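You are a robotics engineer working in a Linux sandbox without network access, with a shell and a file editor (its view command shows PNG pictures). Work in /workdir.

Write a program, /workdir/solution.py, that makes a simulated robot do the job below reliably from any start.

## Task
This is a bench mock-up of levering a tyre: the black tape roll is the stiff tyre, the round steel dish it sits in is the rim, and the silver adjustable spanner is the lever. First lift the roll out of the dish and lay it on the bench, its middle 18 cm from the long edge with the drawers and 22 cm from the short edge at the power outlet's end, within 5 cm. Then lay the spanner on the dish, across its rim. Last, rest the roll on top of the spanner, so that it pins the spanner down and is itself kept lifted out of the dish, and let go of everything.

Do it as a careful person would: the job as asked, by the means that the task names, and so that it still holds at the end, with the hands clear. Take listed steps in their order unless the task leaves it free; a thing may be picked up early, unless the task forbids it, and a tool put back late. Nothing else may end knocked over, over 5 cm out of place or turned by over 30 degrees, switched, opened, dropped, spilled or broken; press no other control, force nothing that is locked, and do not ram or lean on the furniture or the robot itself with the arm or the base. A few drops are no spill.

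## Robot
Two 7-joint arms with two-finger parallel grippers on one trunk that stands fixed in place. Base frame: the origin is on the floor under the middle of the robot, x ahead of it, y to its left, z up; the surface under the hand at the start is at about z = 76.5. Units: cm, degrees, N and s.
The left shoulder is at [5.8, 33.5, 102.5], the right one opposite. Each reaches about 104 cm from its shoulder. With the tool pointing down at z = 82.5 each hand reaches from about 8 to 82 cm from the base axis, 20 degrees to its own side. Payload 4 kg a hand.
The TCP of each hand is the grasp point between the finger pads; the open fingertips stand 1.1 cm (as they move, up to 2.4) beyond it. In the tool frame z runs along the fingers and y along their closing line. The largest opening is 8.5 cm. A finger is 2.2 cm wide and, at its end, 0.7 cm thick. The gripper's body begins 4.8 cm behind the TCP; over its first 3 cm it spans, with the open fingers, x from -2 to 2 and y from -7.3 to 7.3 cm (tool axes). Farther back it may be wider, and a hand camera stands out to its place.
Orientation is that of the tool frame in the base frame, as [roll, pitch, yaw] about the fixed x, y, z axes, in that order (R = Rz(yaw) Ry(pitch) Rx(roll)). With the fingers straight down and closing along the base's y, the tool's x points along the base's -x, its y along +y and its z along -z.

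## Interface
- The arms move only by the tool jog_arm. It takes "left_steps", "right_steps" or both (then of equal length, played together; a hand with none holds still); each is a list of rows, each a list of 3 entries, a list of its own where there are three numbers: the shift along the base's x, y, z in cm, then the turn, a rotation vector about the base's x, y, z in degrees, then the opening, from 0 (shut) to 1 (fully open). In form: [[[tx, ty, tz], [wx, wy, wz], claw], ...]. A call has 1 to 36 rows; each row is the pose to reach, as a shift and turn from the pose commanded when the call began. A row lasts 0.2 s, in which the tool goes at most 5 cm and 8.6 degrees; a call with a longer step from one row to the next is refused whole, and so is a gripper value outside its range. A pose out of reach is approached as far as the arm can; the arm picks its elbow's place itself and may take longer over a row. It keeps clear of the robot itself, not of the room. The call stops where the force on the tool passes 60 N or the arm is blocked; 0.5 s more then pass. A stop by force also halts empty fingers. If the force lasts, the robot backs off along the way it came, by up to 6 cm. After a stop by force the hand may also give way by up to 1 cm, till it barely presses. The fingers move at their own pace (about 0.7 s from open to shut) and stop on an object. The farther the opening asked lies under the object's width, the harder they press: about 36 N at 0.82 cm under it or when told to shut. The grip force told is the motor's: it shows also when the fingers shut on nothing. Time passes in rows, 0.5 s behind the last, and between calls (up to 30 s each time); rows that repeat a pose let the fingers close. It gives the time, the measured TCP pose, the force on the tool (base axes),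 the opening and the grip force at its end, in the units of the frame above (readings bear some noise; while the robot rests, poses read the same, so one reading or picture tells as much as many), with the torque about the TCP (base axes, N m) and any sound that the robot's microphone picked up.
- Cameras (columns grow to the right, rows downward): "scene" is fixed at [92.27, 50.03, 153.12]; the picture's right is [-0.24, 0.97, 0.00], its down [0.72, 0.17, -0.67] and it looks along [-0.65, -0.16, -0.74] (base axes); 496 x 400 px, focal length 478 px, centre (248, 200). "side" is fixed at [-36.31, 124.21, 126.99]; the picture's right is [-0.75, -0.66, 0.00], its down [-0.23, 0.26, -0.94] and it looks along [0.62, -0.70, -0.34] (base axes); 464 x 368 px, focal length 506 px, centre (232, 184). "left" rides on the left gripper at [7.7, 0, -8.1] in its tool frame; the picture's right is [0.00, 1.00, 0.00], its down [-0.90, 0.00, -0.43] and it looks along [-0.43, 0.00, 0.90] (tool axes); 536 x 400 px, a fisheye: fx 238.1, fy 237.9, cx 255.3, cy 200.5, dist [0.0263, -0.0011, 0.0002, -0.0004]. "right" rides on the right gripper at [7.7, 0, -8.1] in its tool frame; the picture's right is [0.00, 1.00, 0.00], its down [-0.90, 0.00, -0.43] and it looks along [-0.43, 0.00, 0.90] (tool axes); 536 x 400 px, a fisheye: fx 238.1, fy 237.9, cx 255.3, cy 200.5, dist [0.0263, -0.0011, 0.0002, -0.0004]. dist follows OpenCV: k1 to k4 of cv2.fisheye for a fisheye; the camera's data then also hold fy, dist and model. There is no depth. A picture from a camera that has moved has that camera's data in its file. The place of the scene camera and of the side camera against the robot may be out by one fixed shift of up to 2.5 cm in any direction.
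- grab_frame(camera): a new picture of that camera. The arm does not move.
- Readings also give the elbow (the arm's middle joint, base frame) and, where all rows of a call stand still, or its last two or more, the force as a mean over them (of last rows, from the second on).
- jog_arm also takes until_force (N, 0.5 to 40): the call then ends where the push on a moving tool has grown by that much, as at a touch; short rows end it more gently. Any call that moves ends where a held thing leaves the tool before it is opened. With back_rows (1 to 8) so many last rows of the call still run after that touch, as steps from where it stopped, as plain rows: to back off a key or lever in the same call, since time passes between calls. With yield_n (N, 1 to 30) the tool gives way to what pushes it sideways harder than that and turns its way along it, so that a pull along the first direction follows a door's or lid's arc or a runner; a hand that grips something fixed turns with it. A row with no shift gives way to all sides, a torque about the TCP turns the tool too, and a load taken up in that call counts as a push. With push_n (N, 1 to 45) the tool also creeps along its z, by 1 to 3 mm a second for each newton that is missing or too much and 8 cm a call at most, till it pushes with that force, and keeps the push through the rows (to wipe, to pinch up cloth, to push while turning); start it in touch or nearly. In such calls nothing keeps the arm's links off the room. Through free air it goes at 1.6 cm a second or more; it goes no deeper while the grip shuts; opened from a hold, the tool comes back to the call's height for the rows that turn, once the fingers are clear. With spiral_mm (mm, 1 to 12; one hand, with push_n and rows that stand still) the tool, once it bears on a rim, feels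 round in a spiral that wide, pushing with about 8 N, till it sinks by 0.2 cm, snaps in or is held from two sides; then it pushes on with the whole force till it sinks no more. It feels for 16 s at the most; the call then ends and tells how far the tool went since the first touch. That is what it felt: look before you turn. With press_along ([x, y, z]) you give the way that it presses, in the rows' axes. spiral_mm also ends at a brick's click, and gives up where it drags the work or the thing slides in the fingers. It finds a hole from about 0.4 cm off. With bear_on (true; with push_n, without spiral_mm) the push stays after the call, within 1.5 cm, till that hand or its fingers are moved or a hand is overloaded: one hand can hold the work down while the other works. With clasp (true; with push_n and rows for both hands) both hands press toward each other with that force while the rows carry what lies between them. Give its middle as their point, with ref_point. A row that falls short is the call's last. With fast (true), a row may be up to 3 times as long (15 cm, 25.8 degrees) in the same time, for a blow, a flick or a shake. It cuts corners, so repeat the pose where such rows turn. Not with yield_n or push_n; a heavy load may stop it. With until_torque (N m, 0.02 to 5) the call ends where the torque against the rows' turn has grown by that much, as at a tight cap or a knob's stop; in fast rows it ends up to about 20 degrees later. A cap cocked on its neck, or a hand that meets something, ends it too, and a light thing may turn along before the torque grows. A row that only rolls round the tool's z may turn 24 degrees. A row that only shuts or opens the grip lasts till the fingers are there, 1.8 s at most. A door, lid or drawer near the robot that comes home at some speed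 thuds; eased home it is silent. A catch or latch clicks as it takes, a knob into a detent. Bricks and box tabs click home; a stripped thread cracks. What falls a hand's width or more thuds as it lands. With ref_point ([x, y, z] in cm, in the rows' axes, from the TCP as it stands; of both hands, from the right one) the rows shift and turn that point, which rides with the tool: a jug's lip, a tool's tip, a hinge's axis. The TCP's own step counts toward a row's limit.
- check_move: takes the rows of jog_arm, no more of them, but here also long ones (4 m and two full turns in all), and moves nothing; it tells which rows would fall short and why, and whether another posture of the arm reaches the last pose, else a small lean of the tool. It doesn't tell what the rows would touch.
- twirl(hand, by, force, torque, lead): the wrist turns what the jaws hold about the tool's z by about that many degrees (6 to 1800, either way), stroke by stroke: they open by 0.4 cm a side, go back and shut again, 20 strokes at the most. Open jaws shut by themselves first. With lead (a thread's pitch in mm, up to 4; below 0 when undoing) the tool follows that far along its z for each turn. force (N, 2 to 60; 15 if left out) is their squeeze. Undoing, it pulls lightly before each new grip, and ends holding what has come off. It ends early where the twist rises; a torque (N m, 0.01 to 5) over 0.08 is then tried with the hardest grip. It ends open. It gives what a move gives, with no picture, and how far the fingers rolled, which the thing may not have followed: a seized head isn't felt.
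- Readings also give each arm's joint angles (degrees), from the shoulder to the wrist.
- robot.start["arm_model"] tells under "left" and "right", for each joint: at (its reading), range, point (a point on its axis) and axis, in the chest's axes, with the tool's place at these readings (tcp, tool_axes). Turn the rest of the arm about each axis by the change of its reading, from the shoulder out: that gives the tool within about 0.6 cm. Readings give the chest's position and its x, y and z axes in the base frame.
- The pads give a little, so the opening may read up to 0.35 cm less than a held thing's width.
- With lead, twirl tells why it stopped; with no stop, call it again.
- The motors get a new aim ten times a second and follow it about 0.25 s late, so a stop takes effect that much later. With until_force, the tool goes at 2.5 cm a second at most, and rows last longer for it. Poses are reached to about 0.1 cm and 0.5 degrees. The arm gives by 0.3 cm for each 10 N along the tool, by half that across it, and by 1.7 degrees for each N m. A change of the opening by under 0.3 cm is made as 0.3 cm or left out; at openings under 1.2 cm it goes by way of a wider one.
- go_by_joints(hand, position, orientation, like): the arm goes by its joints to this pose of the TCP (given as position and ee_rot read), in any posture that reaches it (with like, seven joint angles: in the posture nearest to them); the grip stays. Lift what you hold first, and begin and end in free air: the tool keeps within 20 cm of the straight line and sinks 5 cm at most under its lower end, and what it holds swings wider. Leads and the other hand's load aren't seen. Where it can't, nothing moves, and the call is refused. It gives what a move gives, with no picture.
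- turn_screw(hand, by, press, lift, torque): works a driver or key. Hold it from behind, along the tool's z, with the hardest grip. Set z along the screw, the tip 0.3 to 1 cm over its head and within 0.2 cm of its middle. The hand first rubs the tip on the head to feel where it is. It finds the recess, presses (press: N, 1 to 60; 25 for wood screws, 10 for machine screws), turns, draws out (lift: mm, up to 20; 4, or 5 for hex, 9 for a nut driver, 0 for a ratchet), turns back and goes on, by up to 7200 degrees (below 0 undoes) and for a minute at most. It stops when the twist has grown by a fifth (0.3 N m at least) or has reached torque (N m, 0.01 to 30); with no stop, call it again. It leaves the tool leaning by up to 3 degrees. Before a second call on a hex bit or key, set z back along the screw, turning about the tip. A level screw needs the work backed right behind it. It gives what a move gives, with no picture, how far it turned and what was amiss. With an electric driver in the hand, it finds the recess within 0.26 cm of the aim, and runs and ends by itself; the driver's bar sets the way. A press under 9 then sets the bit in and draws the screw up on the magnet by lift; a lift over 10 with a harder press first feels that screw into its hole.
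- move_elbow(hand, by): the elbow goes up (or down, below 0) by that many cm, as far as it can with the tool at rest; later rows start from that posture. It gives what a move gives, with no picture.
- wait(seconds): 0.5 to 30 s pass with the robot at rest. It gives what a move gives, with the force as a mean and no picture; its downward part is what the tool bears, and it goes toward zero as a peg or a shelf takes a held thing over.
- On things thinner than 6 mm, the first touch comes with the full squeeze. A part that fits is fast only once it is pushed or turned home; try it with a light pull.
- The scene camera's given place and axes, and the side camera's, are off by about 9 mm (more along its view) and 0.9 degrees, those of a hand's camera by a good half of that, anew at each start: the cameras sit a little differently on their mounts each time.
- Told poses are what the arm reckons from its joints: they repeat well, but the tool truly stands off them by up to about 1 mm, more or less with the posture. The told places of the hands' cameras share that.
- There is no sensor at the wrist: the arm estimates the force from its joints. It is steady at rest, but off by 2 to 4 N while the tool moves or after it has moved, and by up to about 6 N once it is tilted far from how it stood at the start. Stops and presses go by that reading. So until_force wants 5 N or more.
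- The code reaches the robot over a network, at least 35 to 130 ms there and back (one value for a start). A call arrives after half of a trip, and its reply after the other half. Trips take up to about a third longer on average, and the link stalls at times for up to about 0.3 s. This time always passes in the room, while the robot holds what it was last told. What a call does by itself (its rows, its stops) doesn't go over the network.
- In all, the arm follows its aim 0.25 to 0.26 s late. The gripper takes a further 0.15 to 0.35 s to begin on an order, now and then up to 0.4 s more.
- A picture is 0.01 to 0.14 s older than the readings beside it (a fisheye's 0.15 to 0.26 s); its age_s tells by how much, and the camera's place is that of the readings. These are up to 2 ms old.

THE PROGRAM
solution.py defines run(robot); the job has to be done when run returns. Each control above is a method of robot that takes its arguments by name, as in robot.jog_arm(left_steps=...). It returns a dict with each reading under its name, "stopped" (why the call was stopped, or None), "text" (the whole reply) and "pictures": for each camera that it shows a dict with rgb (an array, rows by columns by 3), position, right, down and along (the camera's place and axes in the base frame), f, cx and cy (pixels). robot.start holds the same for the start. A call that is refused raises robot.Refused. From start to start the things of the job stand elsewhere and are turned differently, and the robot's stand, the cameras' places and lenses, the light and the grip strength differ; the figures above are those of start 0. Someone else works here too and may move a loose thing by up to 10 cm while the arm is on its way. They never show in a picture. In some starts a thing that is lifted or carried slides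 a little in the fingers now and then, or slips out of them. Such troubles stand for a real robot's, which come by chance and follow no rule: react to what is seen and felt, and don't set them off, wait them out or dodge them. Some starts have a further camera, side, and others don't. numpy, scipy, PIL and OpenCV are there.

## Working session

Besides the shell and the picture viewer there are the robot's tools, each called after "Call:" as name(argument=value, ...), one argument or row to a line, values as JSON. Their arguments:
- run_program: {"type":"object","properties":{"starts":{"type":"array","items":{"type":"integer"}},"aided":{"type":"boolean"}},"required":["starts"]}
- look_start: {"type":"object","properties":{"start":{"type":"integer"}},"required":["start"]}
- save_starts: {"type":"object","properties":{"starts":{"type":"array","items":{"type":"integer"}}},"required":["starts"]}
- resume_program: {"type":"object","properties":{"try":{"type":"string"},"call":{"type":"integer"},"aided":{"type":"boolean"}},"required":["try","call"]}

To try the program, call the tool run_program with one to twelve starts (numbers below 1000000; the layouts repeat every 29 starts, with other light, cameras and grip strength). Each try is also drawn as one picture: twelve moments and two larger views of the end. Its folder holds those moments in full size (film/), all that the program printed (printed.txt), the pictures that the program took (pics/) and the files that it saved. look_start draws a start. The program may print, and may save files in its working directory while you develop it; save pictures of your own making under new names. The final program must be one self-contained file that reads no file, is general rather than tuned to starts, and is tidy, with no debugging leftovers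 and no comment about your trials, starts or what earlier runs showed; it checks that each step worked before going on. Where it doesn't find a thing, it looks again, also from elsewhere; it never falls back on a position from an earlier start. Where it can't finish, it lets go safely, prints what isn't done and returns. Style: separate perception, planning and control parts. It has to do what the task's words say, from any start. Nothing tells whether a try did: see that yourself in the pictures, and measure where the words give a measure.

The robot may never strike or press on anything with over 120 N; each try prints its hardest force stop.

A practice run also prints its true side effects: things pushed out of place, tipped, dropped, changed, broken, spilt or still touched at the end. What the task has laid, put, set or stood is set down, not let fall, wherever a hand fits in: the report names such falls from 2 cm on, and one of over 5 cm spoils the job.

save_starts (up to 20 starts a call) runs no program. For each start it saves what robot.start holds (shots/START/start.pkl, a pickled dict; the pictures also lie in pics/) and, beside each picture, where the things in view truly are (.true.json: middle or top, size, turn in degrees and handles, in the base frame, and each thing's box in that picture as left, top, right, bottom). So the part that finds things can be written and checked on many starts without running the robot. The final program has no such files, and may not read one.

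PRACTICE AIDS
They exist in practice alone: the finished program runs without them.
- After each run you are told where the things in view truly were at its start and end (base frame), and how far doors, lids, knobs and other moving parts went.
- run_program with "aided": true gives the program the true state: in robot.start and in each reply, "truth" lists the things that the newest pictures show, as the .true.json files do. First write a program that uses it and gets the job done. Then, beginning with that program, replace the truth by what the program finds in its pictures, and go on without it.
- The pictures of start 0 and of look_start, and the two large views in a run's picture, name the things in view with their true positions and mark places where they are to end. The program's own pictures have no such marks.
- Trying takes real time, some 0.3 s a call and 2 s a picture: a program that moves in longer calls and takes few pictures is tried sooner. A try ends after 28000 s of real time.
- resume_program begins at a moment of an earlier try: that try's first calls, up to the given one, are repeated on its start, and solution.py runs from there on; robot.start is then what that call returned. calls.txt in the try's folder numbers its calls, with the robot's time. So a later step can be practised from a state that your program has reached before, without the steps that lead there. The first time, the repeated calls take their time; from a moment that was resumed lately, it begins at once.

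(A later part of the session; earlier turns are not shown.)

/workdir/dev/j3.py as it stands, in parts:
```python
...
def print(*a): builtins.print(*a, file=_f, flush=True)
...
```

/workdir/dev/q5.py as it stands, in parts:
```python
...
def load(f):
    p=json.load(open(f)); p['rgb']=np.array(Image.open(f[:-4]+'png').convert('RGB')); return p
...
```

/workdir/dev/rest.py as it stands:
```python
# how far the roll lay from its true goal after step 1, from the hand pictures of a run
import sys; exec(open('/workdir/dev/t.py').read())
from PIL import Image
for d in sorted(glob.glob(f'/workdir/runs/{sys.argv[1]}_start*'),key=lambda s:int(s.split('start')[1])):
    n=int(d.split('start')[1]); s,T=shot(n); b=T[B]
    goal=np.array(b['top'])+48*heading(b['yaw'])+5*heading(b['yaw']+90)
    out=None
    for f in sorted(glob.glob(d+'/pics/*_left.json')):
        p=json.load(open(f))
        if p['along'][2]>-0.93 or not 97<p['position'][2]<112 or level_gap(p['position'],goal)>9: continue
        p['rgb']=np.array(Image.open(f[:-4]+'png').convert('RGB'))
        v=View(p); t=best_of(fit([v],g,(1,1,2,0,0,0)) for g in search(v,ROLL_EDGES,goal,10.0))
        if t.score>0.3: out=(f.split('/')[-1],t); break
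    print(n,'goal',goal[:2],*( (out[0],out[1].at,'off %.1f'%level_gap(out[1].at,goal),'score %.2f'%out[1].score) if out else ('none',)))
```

Call:
run_program(
  starts=[230,1450,2718,40404,65537,88011,123456,250001,424242,555555,717171,909090],
)

```text
start 230: the program ran to its end; ended at 239 s after 134 calls; force stops 0; side effects: none; picture: runs/040_start230/film.png
truly, at the start (base frame, cm): gaffer tape roll middle [65.1, 2.8, 79.1], turned -135.0 degrees; workbench front top [77.8, 26.9, 76.5], turned -135.0 degrees; adjustable spanner middle [61.8, 20.2, 77.3], turned 45.0 degrees; steel parts dish middle [65.1, 2.8, 78.6], turned -135.0 degrees; battery charger middle [71.4, -34.6, 81.8], turned -135.0 degrees; flat washer middle [80.0, -16.9, 76.6], turned -135.0 degrees; right bench drawer middle [50.1, -3.9, 65.5], slid to 0.0 (shut 0.0, open 32.0); flat washer middle [83.5, -14.5, 76.6], turned -135.0 degrees; medium lag bolt middle [81.1, 0.5, 77.3], turned -135.0 degrees; flat washer middle [85.9, -11.0, 76.6], turned -135.0 degrees; short lag bolt middle [85.3, -1.6, 77.3], turned -135.0 degrees
truly, at the end (base frame, cm): gaffer tape roll middle [65.1, 2.7, 83.0], turned -130.0 degrees; workbench front top [77.8, 26.9, 76.5], turned -135.0 degrees; adjustable spanner middle [64.7, 2.9, 81.4], turned -25.0 degrees; steel parts dish middle [65.1, 2.8, 78.6], turned -135.0 degrees; medium lag bolt middle [81.1, 0.5, 77.3], turned -135.0 degrees; short lag bolt middle [85.3, -1.6, 77.3], turned -135.0 degrees; battery charger plug middle [69.5, -54.0, 82.9], turned -135.0 degrees; flat washer middle [85.9, -11.0, 76.6], turned -135.0 degrees; flat washer middle [83.5, -14.5, 76.6], turned -135.0 degrees; flat washer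 middle [80.0, -16.9, 76.6], turned -135.0 degrees; grey thermometer trigger middle [97.9, 20.4, 78.6], slid to -0.0 (shut 0.0, open 0.7); infrared thermometer middle [97.8, 18.5, 78.6], turned 135.0 degrees; battery charger cord middle [69.1, -48.6, 77.3]; impact socket middle [99.7, 3.5, 78.4], turned -135.0 degrees; impact socket middle [102.9, 8.8, 78.5], turned -135.0 degrees
truly, parts that move: right bench drawer slides from 0 (shut) to 320 (open) mm: 0 at the start, 0 to 0 on the way, 0 at the end; middle bench drawer slides from 0 (shut) to 320 (open) mm: 0 at the start, 0 to 0 on the way, 0 at the end; grey thermometer trigger slides from 0 (shut) to 7 (open) mm: -0 at the start, -0 to -0 on the way, -0 at the end
Done.

start 1450: the program ran to its end; ended at 235 s after 122 calls; force stops 0; side effects: none; picture: runs/040_start1450/film.png
truly, at the start (base frame, cm): gaffer tape roll middle [44.0, 43.0, 79.1], turned -90.0 degrees; workbench front top [36.0, 69.0, 76.5], turned -90.0 degrees; adjustable spanner middle [38.1, 66.9, 77.3], turned -146.0 degrees; steel parts dish middle [44.0, 43.0, 78.6], turned -90.0 degrees; medium lag bolt middle [57.0, 52.7, 77.3], turned -90.0 degrees; short lag bolt middle [61.5, 54.2, 77.3], turned -90.0 degrees; flat washer middle [68.5, 48.0, 76.6], turned -90.0 degrees; flat washer middle [69.3, 43.8, 76.6], turned -90.0 degrees; flat washer middle [68.5, 39.6, 76.6], turned -90.0 degrees; impact socket middle [68.0, 68.0, 78.4], turned -90.0 degrees; grey thermometer trigger middle [54.9, 78.7, 78.6], slid to -0.0 (shut 0.0, open 0.7); infrared thermometer middle [56.1, 77.2, 78.6], turned 180.0 degrees; impact socket middle [66.5, 74.0, 78.5], turned -90.0 degrees; right bench drawer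 middle [38.2, 27.7, 65.5], slid to 0.0 (shut 0.0, open 32.0)
truly, at the end (base frame, cm): gaffer tape roll middle [43.4, 42.6, 83.0], turned -94.0 degrees; workbench front top [36.0, 69.0, 76.5], turned -90.0 degrees; adjustable spanner middle [43.6, 43.0, 81.4], turned -168.0 degrees; steel parts dish middle [44.0, 43.0, 78.6], turned -90.0 degrees; medium lag bolt middle [57.0, 52.7, 77.3], turned -90.0 degrees; short lag bolt middle [61.5, 54.2, 77.3], turned -90.0 degrees; flat washer middle [68.5, 39.6, 76.6], turned -90.0 degrees; flat washer middle [69.3, 43.8, 76.6], turned -90.0 degrees; flat washer middle [68.5, 48.0, 76.6], turned -90.0 degrees; battery charger middle [75.0, 21.0, 81.8], turned -90.0 degrees
truly, parts that move: grey thermometer trigger slides from 0 (shut) to 7 (open) mm: -0 at the start, -0 to -0 on the way, -0 at the end; right bench drawer slides from 0 (shut) to 320 (open) mm: 0 at the start, 0 to 0 on the way, 0 at the end; middle bench drawer slides from 0 (shut) to 320 (open) mm: 0 at the start, 0 to 0 on the way, 0 at the end
Done.

start 2718: the program ran to its end; ended at 222 s after 123 calls; force stops 0; side effects: none; picture: runs/040_start2718/film.png
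truly, at the start (base frame, cm): gaffer tape roll middle [72.1, 2.8, 79.1], turned -135.0 degrees; workbench front top [84.8, 26.9, 76.5], turned -135.0 degrees; adjustable spanner middle [83.2, 30.8, 77.3], turned -147.0 degrees; steel parts dish middle [72.1, 2.8, 78.6], turned -135.0 degrees; right bench drawer middle [57.2, -3.9, 65.5], slid to 0.0 (shut 0.0, open 32.0)
truly, at the end (base frame, cm): gaffer tape roll middle [72.3, 2.8, 83.0], turned -130.0 degrees; workbench front top [84.8, 26.9, 76.5], turned -135.0 degrees; adjustable spanner middle [72.7, 2.8, 81.4], turned 156.0 degrees; steel parts dish middle [72.1, 2.9, 78.6], turned -135.0 degrees; medium lag bolt middle [88.2, 0.5, 77.3], turned -135.0 degrees; short lag bolt middle [92.4, -1.6, 77.3], turned -135.0 degrees; flat washer middle [93.0, -10.9, 76.6], turned -135.0 degrees; flat washer middle [90.6, -14.5, 76.6], turned -135.0 degrees; flat washer middle [87.0, -16.9, 76.6], turned -135.0 degrees; grey thermometer trigger middle [105.0, 20.4, 78.6], slid to -0.0 (shut 0.0, open 0.7); infrared thermometer middle [104.9, 18.5, 78.6], turned 135.0 degrees; impact socket middle [106.8, 3.6, 78.4], turned -135.0 degrees; battery charger plug middle [76.6, -53.9, 82.9], turned -135.0 degrees; impact socket middle [110.0, 8.9, 78.5], turned -135.0 degrees
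truly, parts that move: right bench drawer slides from 0 (shut) to 320 (open) mm: 0 at the start, 0 to 0 on the way, 0 at the end; middle bench drawer slides from 0 (shut) to 320 (open) mm: 0 at the start, 0 to 0 on the way, 0 at the end; grey thermometer trigger slides from 0 (shut) to 7 (open) mm: -0 at the start, -0 to -0 on the way, -0 at the end; left bench drawer slides from 0 (shut) to 320 (open) mm: 0 at the start, 0 to 0 on the way, 0 at the end
Done.

start 40404: the program ran to its end; ended at 258 s after 140 calls; force stops 0; side effects: none; picture: runs/040_start40404/film.png
truly, at the start (base frame, cm): gaffer tape roll middle [65.1, -4.2, 79.1], turned -135.0 degrees; workbench front top [77.8, 19.8, 76.5], turned -135.0 degrees; adjustable spanner middle [87.2, 23.0, 77.3], turned -111.0 degrees; steel parts dish middle [65.1, -4.2, 78.6], turned -135.0 degrees; battery charger middle [71.4, -41.7, 81.8], turned -135.0 degrees; right bench drawer middle [50.1, -10.9, 65.5], slid to 0.0 (shut 0.0, open 32.0); flat washer middle [80.0, -24.0, 76.6], turned -135.0 degrees; medium lag bolt middle [81.1, -6.5, 77.3], turned -135.0 degrees; flat washer middle [83.5, -21.6, 76.6], turned -135.0 degrees; flat washer middle [85.9, -18.0, 76.6], turned -135.0 degrees; short lag bolt middle [85.3, -8.7, 77.3], turned -135.0 degrees; battery charger cord middle [69.1, -55.6, 77.3]
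truly, at the end (base frame, cm): gaffer tape roll middle [65.3, -4.6, 83.0], turned -150.0 degrees; workbench front top [77.8, 19.8, 76.5], turned -135.0 degrees; adjustable spanner middle [65.6, -4.6, 81.4], turned 147.0 degrees; steel parts dish middle [65.0, -4.3, 78.6], turned -135.0 degrees; medium lag bolt middle [81.1, -6.5, 77.3], turned -135.0 degrees; short lag bolt middle [85.3, -8.7, 77.3], turned -135.0 degrees; flat washer middle [80.0, -24.0, 76.6], turned -135.0 degrees; flat washer middle [83.5, -21.6, 76.6], turned -135.0 degrees; flat washer middle [85.9, -18.0, 76.6], turned -135.0 degrees; battery charger plug middle [69.5, -61.0, 82.9], turned -135.0 degrees; battery charger middle [71.4, -41.7, 81.8], turned -135.0 degrees; battery charger cord middle [69.1, -55.6, 77.3]
truly, parts that move: right bench drawer slides from 0 (shut) to 320 (open) mm: 0 at the start, 0 to 0 on the way, 0 at the end; middle bench drawer slides from 0 (shut) to 320 (open) mm: 0 at the start, 0 to 0 on the way, 0 at the end; grey thermometer trigger slides from 0 (shut) to 7 (open) mm: -0 at the start, -0 to -0 on the way, -0 at the end
Done.

start 65537: the program ran to its end; ended at 217 s after 123 calls; force stops 0; side effects: none; picture: runs/040_start65537/film.png
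truly, at the start (base frame, cm): gaffer tape roll middle [65.1, 2.8, 79.1], turned -135.0 degrees; workbench front top [77.8, 26.9, 76.5], turned -135.0 degrees; adjustable spanner middle [80.2, 36.8, 77.3], turned -24.0 degrees; steel parts dish middle [65.1, 2.8, 78.6], turned -135.0 degrees; right bench drawer middle [50.1, -3.9, 65.5], slid to 0.0 (shut 0.0, open 32.0)
truly, at the end (base frame, cm): gaffer tape roll middle [64.9, 3.1, 83.0], turned -136.0 degrees; workbench front top [77.8, 26.9, 76.5], turned -135.0 degrees; adjustable spanner middle [64.6, 3.0, 81.4], turned -28.0 degrees; steel parts dish middle [65.1, 3.0, 78.6], turned -134.0 degrees; medium lag bolt middle [81.1, 0.5, 77.3], turned -135.0 degrees; short lag bolt middle [85.3, -1.6, 77.3], turned -135.0 degrees; battery charger plug middle [69.5, -54.0, 82.9], turned -135.0 degrees; flat washer middle [85.9, -11.0, 76.6], turned -135.0 degrees; flat washer middle [83.5, -14.5, 76.6], turned -135.0 degrees; flat washer middle [80.0, -16.9, 76.6], turned -135.0 degrees; right bench drawer middle [50.1, -3.9, 65.5], slid to 0.0 (shut 0.0, open 32.0); middle bench drawer middle [79.7, 25.7, 65.5], slid to 0.0 (shut 0.0, open 32.0); grey thermometer trigger middle [97.9, 20.4, 78.6], slid to -0.0 (shut 0.0, open 0.7); infrared thermometer middle [97.8, 18.5, 78.6], turned 135.0 degrees; battery charger cord middle [69.1, -48.6, 77.3]; impact socket middle [99.7, 3.5, 78.4], turned -135.0 degrees
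truly, parts that move: right bench drawer slides from 0 (shut) to 320 (open) mm: 0 at the start, 0 to 0 on the way, 0 at the end; middle bench drawer slides from 0 (shut) to 320 (open) mm: 0 at the start, 0 to 0 on the way, 0 at the end; grey thermometer trigger slides from 0 (shut) to 7 (open) mm: -0 at the start, -0 to -0 on the way, -0 at the end; left bench drawer slides from 0 (shut) to 320 (open) mm: 0 at the start, 0 to 0 on the way, 0 at the end
Done.

start 88011: the program ran to its end; ended at 228 s after 122 calls; force stops 0; side effects: none; picture: runs/040_start88011/film.png
truly, at the start (base frame, cm): gaffer tape roll middle [72.1, 2.8, 79.1], turned -135.0 degrees; workbench front top [84.8, 26.9, 76.5], turned -135.0 degrees; adjustable spanner middle [67.0, 22.1, 77.3], turned 57.0 degrees; steel parts dish middle [72.1, 2.8, 78.6], turned -135.0 degrees; battery charger middle [78.5, -34.6, 81.8], turned -135.0 degrees; right bench drawer middle [57.2, -3.9, 65.5], slid to 0.0 (shut 0.0, open 32.0); flat washer middle [87.0, -16.9, 76.6], turned -135.0 degrees
truly, at the end (base frame, cm): gaffer tape roll middle [72.4, 2.7, 83.0], turned -126.0 degrees; workbench front top [84.8, 26.9, 76.5], turned -135.0 degrees; adjustable spanner middle [72.9, 2.6, 81.4], turned 156.0 degrees; steel parts dish middle [72.1, 2.9, 78.6], turned -135.0 degrees; medium lag bolt middle [88.2, 0.5, 77.3], turned -135.0 degrees; short lag bolt middle [92.4, -1.6, 77.3], turned -135.0 degrees; flat washer middle [93.0, -10.9, 76.6], turned -135.0 degrees; flat washer middle [90.6, -14.5, 76.6], turned -135.0 degrees; flat washer middle [87.0, -16.9, 76.6], turned -135.0 degrees; grey thermometer trigger middle [105.0, 20.4, 78.6], slid to -0.0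 (shut 0.0, open 0.7); infrared thermometer middle [104.9, 18.5, 78.6], turned 135.0 degrees; impact socket middle [106.8, 3.6, 78.4], turned -135.0 degrees; impact socket middle [110.0, 8.9, 78.5], turned -135.0 degrees; battery charger plug middle [76.6, -53.9, 82.9], turned -135.0 degrees
truly, parts that move: right bench drawer slides from 0 (shut) to 320 (open) mm: 0 at the start, 0 to 0 on the way, 0 at the end; middle bench drawer slides from 0 (shut) to 320 (open) mm: 0 at the start, 0 to 0 on the way, 0 at the end; grey thermometer trigger slides from 0 (shut) to 7 (open) mm: -0 at the start, -0 to -0 on the way, -0 at the end
Done.

start 123456: the program ran to its end; ended at 258 s after 139 calls; force stops 0; side effects: none; picture: runs/040_start123456/film.png
truly, at the start (base frame, cm): gaffer tape roll middle [72.1, 2.8, 79.1], turned -135.0 degrees; workbench front top [84.9, 26.9, 76.5], turned -135.0 degrees; adjustable spanner middle [93.2, 27.7, 77.3], turned -129.0 degrees; steel parts dish middle [72.1, 2.8, 78.6], turned -135.0 degrees; right bench drawer middle [57.2, -3.9, 65.5], slid to 0.0 (shut 0.0, open 32.0); battery charger middle [78.5, -34.6, 81.8], turned -135.0 degrees; flat washer middle [87.0, -16.9, 76.6], turned -135.0 degrees; medium lag bolt middle [88.2, 0.5, 77.3], turned -135.0 degrees; flat washer middle [90.6, -14.5, 76.6], turned -135.0 degrees
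truly, at the end (base frame, cm): gaffer tape roll middle [72.2, 2.9, 83.0], turned -125.0 degrees; workbench front top [84.9, 26.9, 76.5], turned -135.0 degrees; adjustable spanner middle [72.6, 2.8, 81.4], turned 156.0 degrees; steel parts dish middle [72.1, 2.8, 78.6], turned -135.0 degrees; medium lag bolt middle [88.2, 0.5, 77.3], turned -135.0 degrees; short lag bolt middle [92.4, -1.6, 77.3], turned -135.0 degrees; flat washer middle [93.0, -11.0, 76.6], turned -135.0 degrees; flat washer middle [90.6, -14.5, 76.6], turned -135.0 degrees; flat washer middle [87.0, -16.9, 76.6], turned -135.0 degrees; middle bench drawer middle [86.7, 25.7, 65.5], slid to 0.0 (shut 0.0, open 32.0); grey thermometer trigger middle [105.0, 20.4, 78.6], slid to -0.0 (shut 0.0, open 0.7); right bench drawer middle [57.2, -3.9, 65.5], slid to 0.0 (shut 0.0, open 32.0); infrared thermometer middle [104.9, 18.5, 78.6], turned 135.0 degrees; impact socket middle [106.8, 3.5, 78.4], turned -135.0 degrees; battery charger plug middle [76.6, -54.0, 82.9], turned -135.0 degrees; impact socket middle [110.0, 8.8, 78.5], turned -135.0 degrees
truly, parts that move: right bench drawer slides from 0 (shut) to 320 (open) mm: 0 at the start, 0 to 0 on the way, 0 at the end; middle bench drawer slides from 0 (shut) to 320 (open) mm: 0 at the start, 0 to 0 on the way, 0 at the end; grey thermometer trigger slides from 0 (shut) to 7 (open) mm: -0 at the start, -0 to -0 on the way, -0 at the end
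Done.

start 250001: the program ran to its end; ended at 220 s after 122 calls; force stops 0; side effects: none; picture: runs/040_start250001/film.png
truly, at the start (base frame, cm): gaffer tape roll middle [72.1, 2.8, 79.1], turned -135.0 degrees; workbench front top [84.8, 26.9, 76.5], turned -135.0 degrees; adjustable spanner middle [83.2, 30.8, 77.3], turned -147.0 degrees; steel parts dish middle [72.1, 2.8, 78.6], turned -135.0 degrees; right bench drawer middle [57.2, -3.9, 65.5], slid to 0.0 (shut 0.0, open 32.0); battery charger middle [78.5, -34.6, 81.8], turned -135.0 degrees; flat washer middle [87.0, -16.9, 76.6], turned -135.0 degrees; medium lag bolt middle [88.2, 0.5, 77.3], turned -135.0 degrees; flat washer middle [90.6, -14.5, 76.6], turned -135.0 degrees
truly, at the end (base frame, cm): gaffer tape roll middle [72.2, 2.8, 83.0], turned -119.0 degrees; workbench front top [84.8, 26.9, 76.5], turned -135.0 degrees; adjustable spanner middle [72.7, 2.8, 81.4], turned 156.0 degrees; steel parts dish middle [72.1, 2.8, 78.6], turned -135.0 degrees; medium lag bolt middle [88.2, 0.5, 77.3], turned -135.0 degrees; short lag bolt middle [92.4, -1.6, 77.3], turned -135.0 degrees; flat washer middle [93.0, -10.9, 76.6], turned -135.0 degrees; flat washer middle [90.6, -14.5, 76.6], turned -135.0 degrees; flat washer middle [87.0, -16.9, 76.6], turned -135.0 degrees; middle bench drawer middle [86.7, 25.7, 65.5], slid to 0.0 (shut 0.0, open 32.0); grey thermometer trigger middle [105.0, 20.4, 78.6], slid to -0.0 (shut 0.0, open 0.7); right bench drawer middle [57.2, -3.9, 65.5], slid to 0.0 (shut 0.0, open 32.0); infrared thermometer middle [104.9, 18.5, 78.6], turned 135.0 degrees; impact socket middle [106.8, 3.6, 78.4], turned -135.0 degrees; battery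 charger plug middle [76.6, -53.9, 82.9], turned -135.0 degrees; impact socket middle [110.0, 8.9, 78.5], turned -135.0 degrees
truly, parts that move: right bench drawer slides from 0 (shut) to 320 (open) mm: 0 at the start, 0 to 0 on the way, 0 at the end; middle bench drawer slides from 0 (shut) to 320 (open) mm: 0 at the start, 0 to 0 on the way, 0 at the end; grey thermometer trigger slides from 0 (shut) to 7 (open) mm: -0 at the start, -0 to -0 on the way, -0 at the end
Done.

start 424242: the program ran to its end; ended at 215 s after 122 calls; force stops 0; side effects: none; picture: runs/040_start424242/film.png
truly, at the start (base frame, cm): gaffer tape roll middle [72.1, 2.8, 79.1], turned -135.0 degrees; workbench front top [84.8, 26.9, 76.5], turned -135.0 degrees; adjustable spanner middle [80.7, 24.6, 77.3], turned -34.0 degrees; steel parts dish middle [72.1, 2.8, 78.6], turned -135.0 degrees
truly, at the end (base frame, cm): gaffer tape roll middle [72.0, 2.8, 83.0], turned -127.0 degrees; workbench front top [84.8, 26.9, 76.5], turned -135.0 degrees; adjustable spanner middle [71.7, 2.9, 81.4], turned -24.0 degrees; steel parts dish middle [72.1, 2.8, 78.6], turned -135.0 degrees; medium lag bolt middle [88.2, 0.5, 77.3], turned -135.0 degrees; short lag bolt middle [92.4, -1.6, 77.3], turned -135.0 degrees; flat washer middle [93.0, -10.9, 76.6], turned -135.0 degrees; flat washer middle [90.6, -14.5, 76.6], turned -135.0 degrees; flat washer middle [87.0, -16.9, 76.6], turned -135.0 degrees; grey thermometer trigger middle [105.0, 20.4, 78.6], slid to -0.0 (shut 0.0, open 0.7); infrared thermometer middle [104.9, 18.5, 78.6], turned 135.0 degrees; impact socket middle [106.8, 3.6, 78.4], turned -135.0 degrees; battery charger plug middle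 [76.6, -53.9, 82.9], turned -135.0 degrees
truly, parts that move: right bench drawer slides from 0 (shut) to 320 (open) mm: 0 at the start, 0 to 0 on the way, 0 at the end; middle bench drawer slides from 0 (shut) to 320 (open) mm: 0 at the start, 0 to 0 on the way, 0 at the end; grey thermometer trigger slides from 0 (shut) to 7 (open) mm: -0 at the start, -0 to -0 on the way, -0 at the end
Done.

start 555555: the program ran to its end; ended at 251 s after 135 calls; force stops 0; side effects: none; picture: runs/040_start555555/film.png
truly, at the start (base frame, cm): gaffer tape roll middle [68.6, -0.7, 79.1], turned -135.0 degrees; workbench front top [81.3, 23.4, 76.5], turned -135.0 degrees; adjustable spanner middle [79.0, 27.4, 77.3], turned -51.0 degrees; steel parts dish middle [68.6, -0.7, 78.6], turned -135.0 degrees; right bench drawer middle [53.7, -7.4, 65.5], slid to 0.0 (shut 0.0, open 32.0); battery charger middle [75.0, -38.2, 81.8], turned -135.0 degrees; flat washer middle [83.5, -20.4, 76.6], turned -135.0 degrees; medium lag bolt middle [84.7, -3.0, 77.3], turned -135.0 degrees; flat washer middle [87.0, -18.0, 76.6], turned -135.0 degrees; short lag bolt middle [88.9, -5.2, 77.3], turned -135.0 degrees; flat washer middle [89.5, -14.5, 76.6], turned -135.0 degrees
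truly, at the end (base frame, cm): gaffer tape roll middle [68.4, -0.7, 83.0], turned -144.0 degrees; workbench front top [81.3, 23.4, 76.5], turned -135.0 degrees; adjustable spanner middle [68.1, -0.6, 81.4], turned -27.0 degrees; steel parts dish middle [68.6, -0.7, 78.6], turned -135.0 degrees; medium lag bolt middle [84.7, -3.0, 77.3], turned -135.0 degrees; short lag bolt middle [88.9, -5.2, 77.3], turned -135.0 degrees; flat washer middle [89.5, -14.5, 76.6], turned -135.0 degrees; flat washer middle [87.0, -18.0, 76.6], turned -135.0 degrees; flat washer middle [83.5, -20.4, 76.6], turned -135.0 degrees; middle bench drawer middle [83.2, 22.2, 65.5], slid to 0.0 (shut 0.0, open 32.0); right bench drawer middle [53.7, -7.4, 65.5], slid to 0.0 (shut 0.0, open 32.0); grey thermometer trigger middle [101.5, 16.9, 78.6], slid to -0.0 (shut 0.0, open 0.7); battery charger plug middle [73.1, -57.5, 82.9], turned -135.0 degrees; infrared thermometer middle [101.3, 15.0, 78.6], turned 135.0 degrees; impact socket middle [103.2, 0.0, 78.4], turned -135.0 degrees; impact socket middle [106.4, 5.3, 78.5], turned -135.0 degrees
truly, parts that move: right bench drawer slides from 0 (shut) to 320 (open) mm: 0 at the start, 0 to 0 on the way, 0 at the end; middle bench drawer slides from 0 (shut) to 320 (open) mm: 0 at the start, 0 to 0 on the way, 0 at the end; grey thermometer trigger slides from 0 (shut) to 7 (open) mm: -0 at the start, -0 to -0 on the way, -0 at the end
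Done.

start 717171: the program ran to its end; ended at 258 s after 144 calls; force stops 0; side effects: none; picture: runs/040_start717171/film.png
truly, at the start (base frame, cm): gaffer tape roll middle [72.1, 2.8, 79.1], turned -135.0 degrees; workbench front top [84.8, 26.9, 76.5], turned -135.0 degrees; adjustable spanner middle [80.7, 24.6, 77.3], turned -34.0 degrees; steel parts dish middle [72.1, 2.8, 78.6], turned -135.0 degrees; right bench drawer middle [57.2, -3.9, 65.5], slid to 0.0 (shut 0.0, open 32.0)
truly, at the end (base frame, cm): gaffer tape roll middle [71.9, 2.8, 83.0], turned -121.0 degrees; workbench front top [84.8, 26.9, 76.5], turned -135.0 degrees; adjustable spanner middle [71.6, 2.9, 81.4], turned -24.0 degrees; steel parts dish middle [72.1, 2.8, 78.6], turned -135.0 degrees; medium lag bolt middle [88.2, 0.5, 77.3], turned -135.0 degrees; short lag bolt middle [92.4, -1.6, 77.3], turned -135.0 degrees; flat washer middle [93.0, -10.9, 76.6], turned -135.0 degrees; flat washer middle [90.6, -14.5, 76.6], turned -135.0 degrees; flat washer middle [87.0, -16.9, 76.6], turned -135.0 degrees; right bench drawer middle [57.2, -3.9, 65.5], slid to 0.0 (shut 0.0, open 32.0); middle bench drawer middle [86.7, 25.7, 65.5], slid to 0.0 (shut 0.0, open 32.0); grey thermometer trigger middle [105.0, 20.4, 78.6], slid to -0.0 (shut 0.0, open 0.7); infrared thermometer middle [104.9, 18.5, 78.6], turned 135.0 degrees; impact socket middle [106.8, 3.6, 78.4], turned -135.0 degrees; battery charger plug middle [76.6, -53.9, 82.9], turned -135.0 degrees
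truly, parts that move: right bench drawer slides from 0 (shut) to 320 (open) mm: 0 at the start, 0 to 0 on the way, 0 at the end; middle bench drawer slides from 0 (shut) to 320 (open) mm: 0 at the start, 0 to 0 on the way, 0 at the end; grey thermometer trigger slides from 0 (shut) to 7 (open) mm: -0 at the start, -0 to -0 on the way, -0 at the end; grey thermometer unit key slides from 0 (shut) to 2 (open) mm: -0 at the start, -0 to -0 on the way, -0 at the end
Setback: the arm stopped in row 5 (left hand): the held thing left the tool.
Done.

start 909090: the program ran to its end; ended at 217 s after 123 calls; force stops 0; side effects: none; picture: runs/040_start909090/film.png
truly, at the start (base frame, cm): gaffer tape roll middle [65.1, 2.8, 79.1], turned -135.0 degrees; workbench front top [77.8, 26.9, 76.5], turned -135.0 degrees; adjustable spanner middle [61.8, 20.2, 77.3], turned 45.0 degrees; steel parts dish middle [65.1, 2.8, 78.6], turned -135.0 degrees; right bench drawer middle [50.1, -3.9, 65.5], slid to 0.0 (shut 0.0, open 32.0); flat washer middle [80.0, -16.9, 76.6], turned -135.0 degrees; battery charger middle [71.4, -34.6, 81.8], turned -135.0 degrees; medium lag bolt middle [81.1, 0.5, 77.3], turned -135.0 degrees; flat washer middle [83.5, -14.5, 76.6], turned -135.0 degrees; short lag bolt middle [85.3, -1.6, 77.3], turned -135.0 degrees; flat washer middle [85.9, -11.0, 76.6], turned -135.0 degrees; middle bench drawer middle [79.7, 25.7, 65.5], slid to 0.0 (shut 0.0, open 32.0)
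truly, at the end (base frame, cm): gaffer tape roll middle [64.9, 2.7, 83.0], turned -134.0 degrees; workbench front top [77.8, 26.9, 76.5], turned -135.0 degrees; adjustable spanner middle [64.6, 2.9, 81.4], turned -27.0 degrees; steel parts dish middle [65.0, 2.8, 78.6], turned -135.0 degrees; medium lag bolt middle [81.1, 0.5, 77.3], turned -135.0 degrees; short lag bolt middle [85.3, -1.6, 77.3], turned -135.0 degrees; battery charger plug middle [69.5, -54.0, 82.9], turned -135.0 degrees; flat washer middle [85.9, -11.0, 76.6], turned -135.0 degrees; flat washer middle [83.5, -14.5, 76.6], turned -135.0 degrees; flat washer middle [80.0, -16.9, 76.6], turned -135.0 degrees; grey thermometer trigger middle [97.9, 20.4, 78.6], slid to -0.0 (shut 0.0, open 0.7); infrared thermometer middle [97.8, 18.5, 78.6], turned 135.0 degrees; battery charger cord middle [69.1, -48.6, 77.3]; impact socket middle [99.7, 3.5, 78.4], turned -135.0 degrees; impact socket middle [102.9, 8.8, 78.5], turned -135.0 degrees
truly, parts that move: right bench drawer slides from 0 (shut) to 320 (open) mm: 0 at the start, 0 to 0 on the way, 0 at the end; middle bench drawer slides from 0 (shut) to 320 (open) mm: 0 at the start, 0 to 0 on the way, 0 at the end; grey thermometer trigger slides from 0 (shut) to 7 (open) mm: -0 at the start, -0 to -0 on the way, -0 at the end
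Done.
```

Call:
save_starts(
  starts=[230,1450,2718,40404,65537,88011,123456,250001,424242,555555,717171,909090],
)

```text
shots/230: start.pkl, pics/000_scene.true.json, pics/000_right.true.json, pics/000_left.true.json, pics/000_side.true.json
shots/1450: start.pkl, pics/000_scene.true.json, pics/000_right.true.json, pics/000_left.true.json, pics/000_side.true.json
shots/2718: start.pkl, pics/000_scene.true.json, pics/000_right.true.json, pics/000_left.true.json, pics/000_side.true.json
shots/40404: start.pkl, pics/000_scene.true.json, pics/000_right.true.json, pics/000_left.true.json, pics/000_side.true.json
shots/65537: start.pkl, pics/000_scene.true.json, pics/000_right.true.json, pics/000_left.true.json, pics/000_side.true.json
shots/88011: start.pkl, pics/000_scene.true.json, pics/000_right.true.json, pics/000_left.true.json, pics/000_side.true.json
shots/123456: start.pkl, pics/000_scene.true.json, pics/000_right.true.json, pics/000_left.true.json, pics/000_side.true.json
shots/250001: start.pkl, pics/000_scene.true.json, pics/000_right.true.json, pics/000_left.true.json, pics/000_side.true.json
shots/424242: start.pkl, pics/000_scene.true.json, pics/000_right.true.json, pics/000_left.true.json, pics/000_side.true.json
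shots/555555: start.pkl, pics/000_scene.true.json, pics/000_right.true.json, pics/000_left.true.json, pics/000_side.true.json
shots/717171: start.pkl, pics/000_scene.true.json, pics/000_right.true.json, pics/000_left.true.json, pics/000_side.true.json
shots/909090: start.pkl, pics/000_scene.true.json, pics/000_right.true.json, pics/000_left.true.json, pics/000_side.true.json
```

```bash
cd /workdir; python dev/rest.py 040 | awk '{print $1, $(NF-3), $(NF-2)}' | tr '\n' ';'; echo; python - <<'EOF'
import json,glob,cv2,numpy as np
for f in sorted(glob.glob('runs/040_start717171/pics/*_left.json'))[11:]:
    p=json.load(open(f)); print(f.split('/')[-1][:3],[round(x) for x in p['position']],end='; ')
a=cv2.imread('runs/040_start717171/film.png')[:600]; b=cv2.imread('runs/036_start999983/film.png')[200:600]
cv2.imwrite('/tmp/last.png',np.vstack([a,b]))
EOF
echo; cmp solution.py backup_v3.py && cmp solution.py runs/040_start230/solution.py && echo "final file = tested file"; grep -nE "truth|open\(|pickle|imwrite|log\(" solution.py | head
```

```text
230 off 0.3;1450 off 0.1;2718 off 0.6;40404 off 0.3;65537 off 0.5;88011 off 0.5;123456 off 0.5;250001 off 1.0;424242 off 0.5;555555 off 0.8;717171 off 0.3;909090 off 0.7;
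043 [75, -5, 94]; 053 [75, -5, 90]; 056 [75, -5, 94]; 060 [57, -19, 90]; 071 [55, -11, 104]; 075 [81, 28, 104]; 079 [72, 3, 104]; 082 [81, 24, 104]; 087 [83, 23, 94]; 091 [83, 23, 90]; 099 [55, -11, 104]; 103 [81, 24, 105]; 106 [72, 3, 104]; 110 [80, 24, 104]; 115 [83, 22, 94]; 118 [83, 23, 90]; 121 [83, 23, 95]; 123 [78, 11, 95]; 125 [74, 2, 95]; 135 [54, -11, 104]; 138 [72, 3, 106]; 140 [75, 10, 106]; 143 [55, -11, 104]; 148 [61, -11, 93]; 151 [61, -11, 89]; 154 [61, -11, 96]; 156 [67, -5, 96]; 159 [78, 5, 96]; 167 [72, 2, 107]; 169 [72, 3, 106]; 171 [75, 10, 106]; 
final file = tested file
```

View /tmp/last.png

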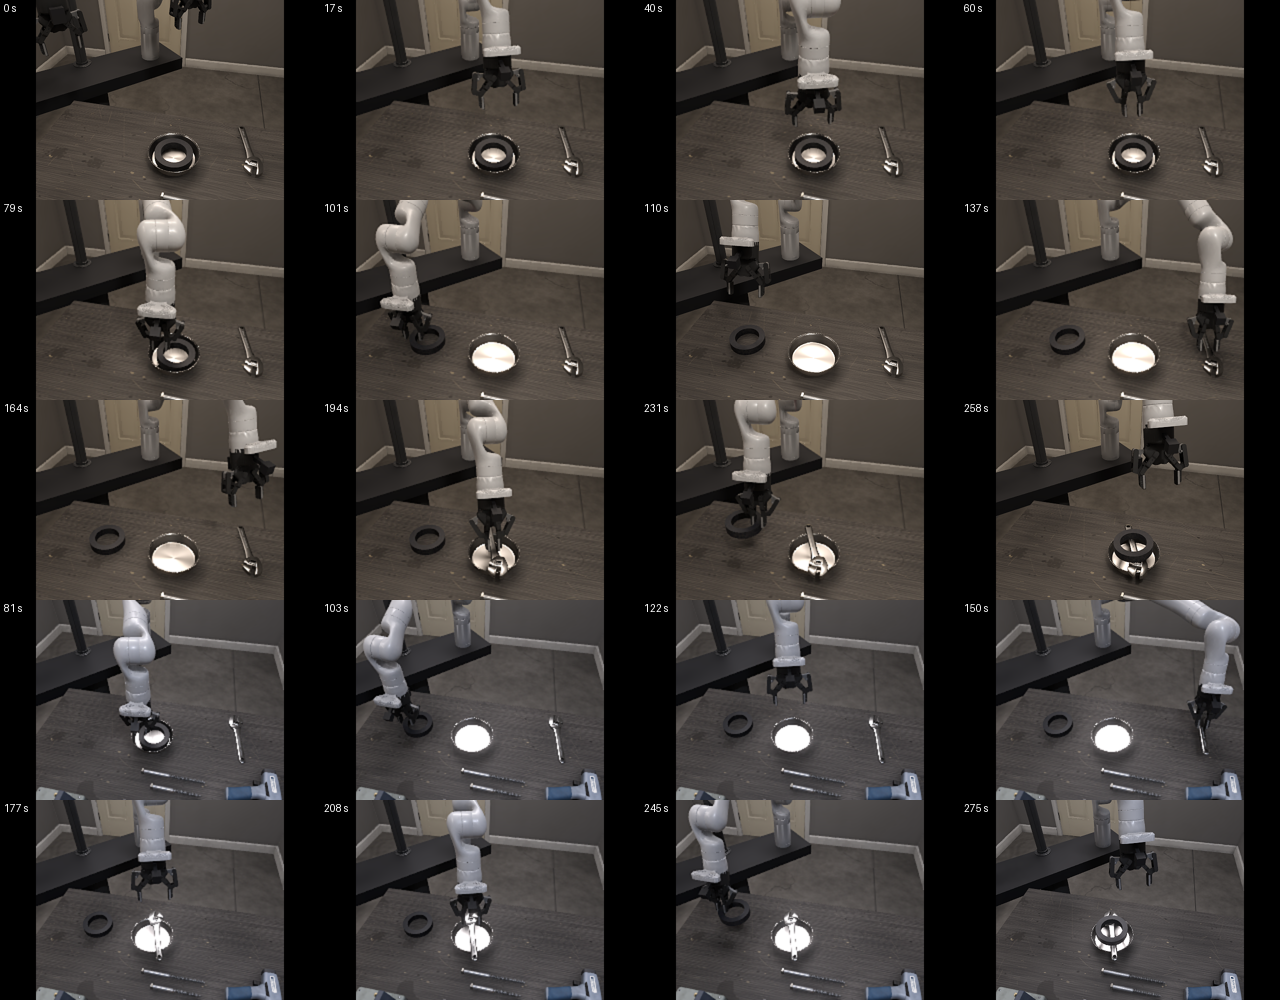

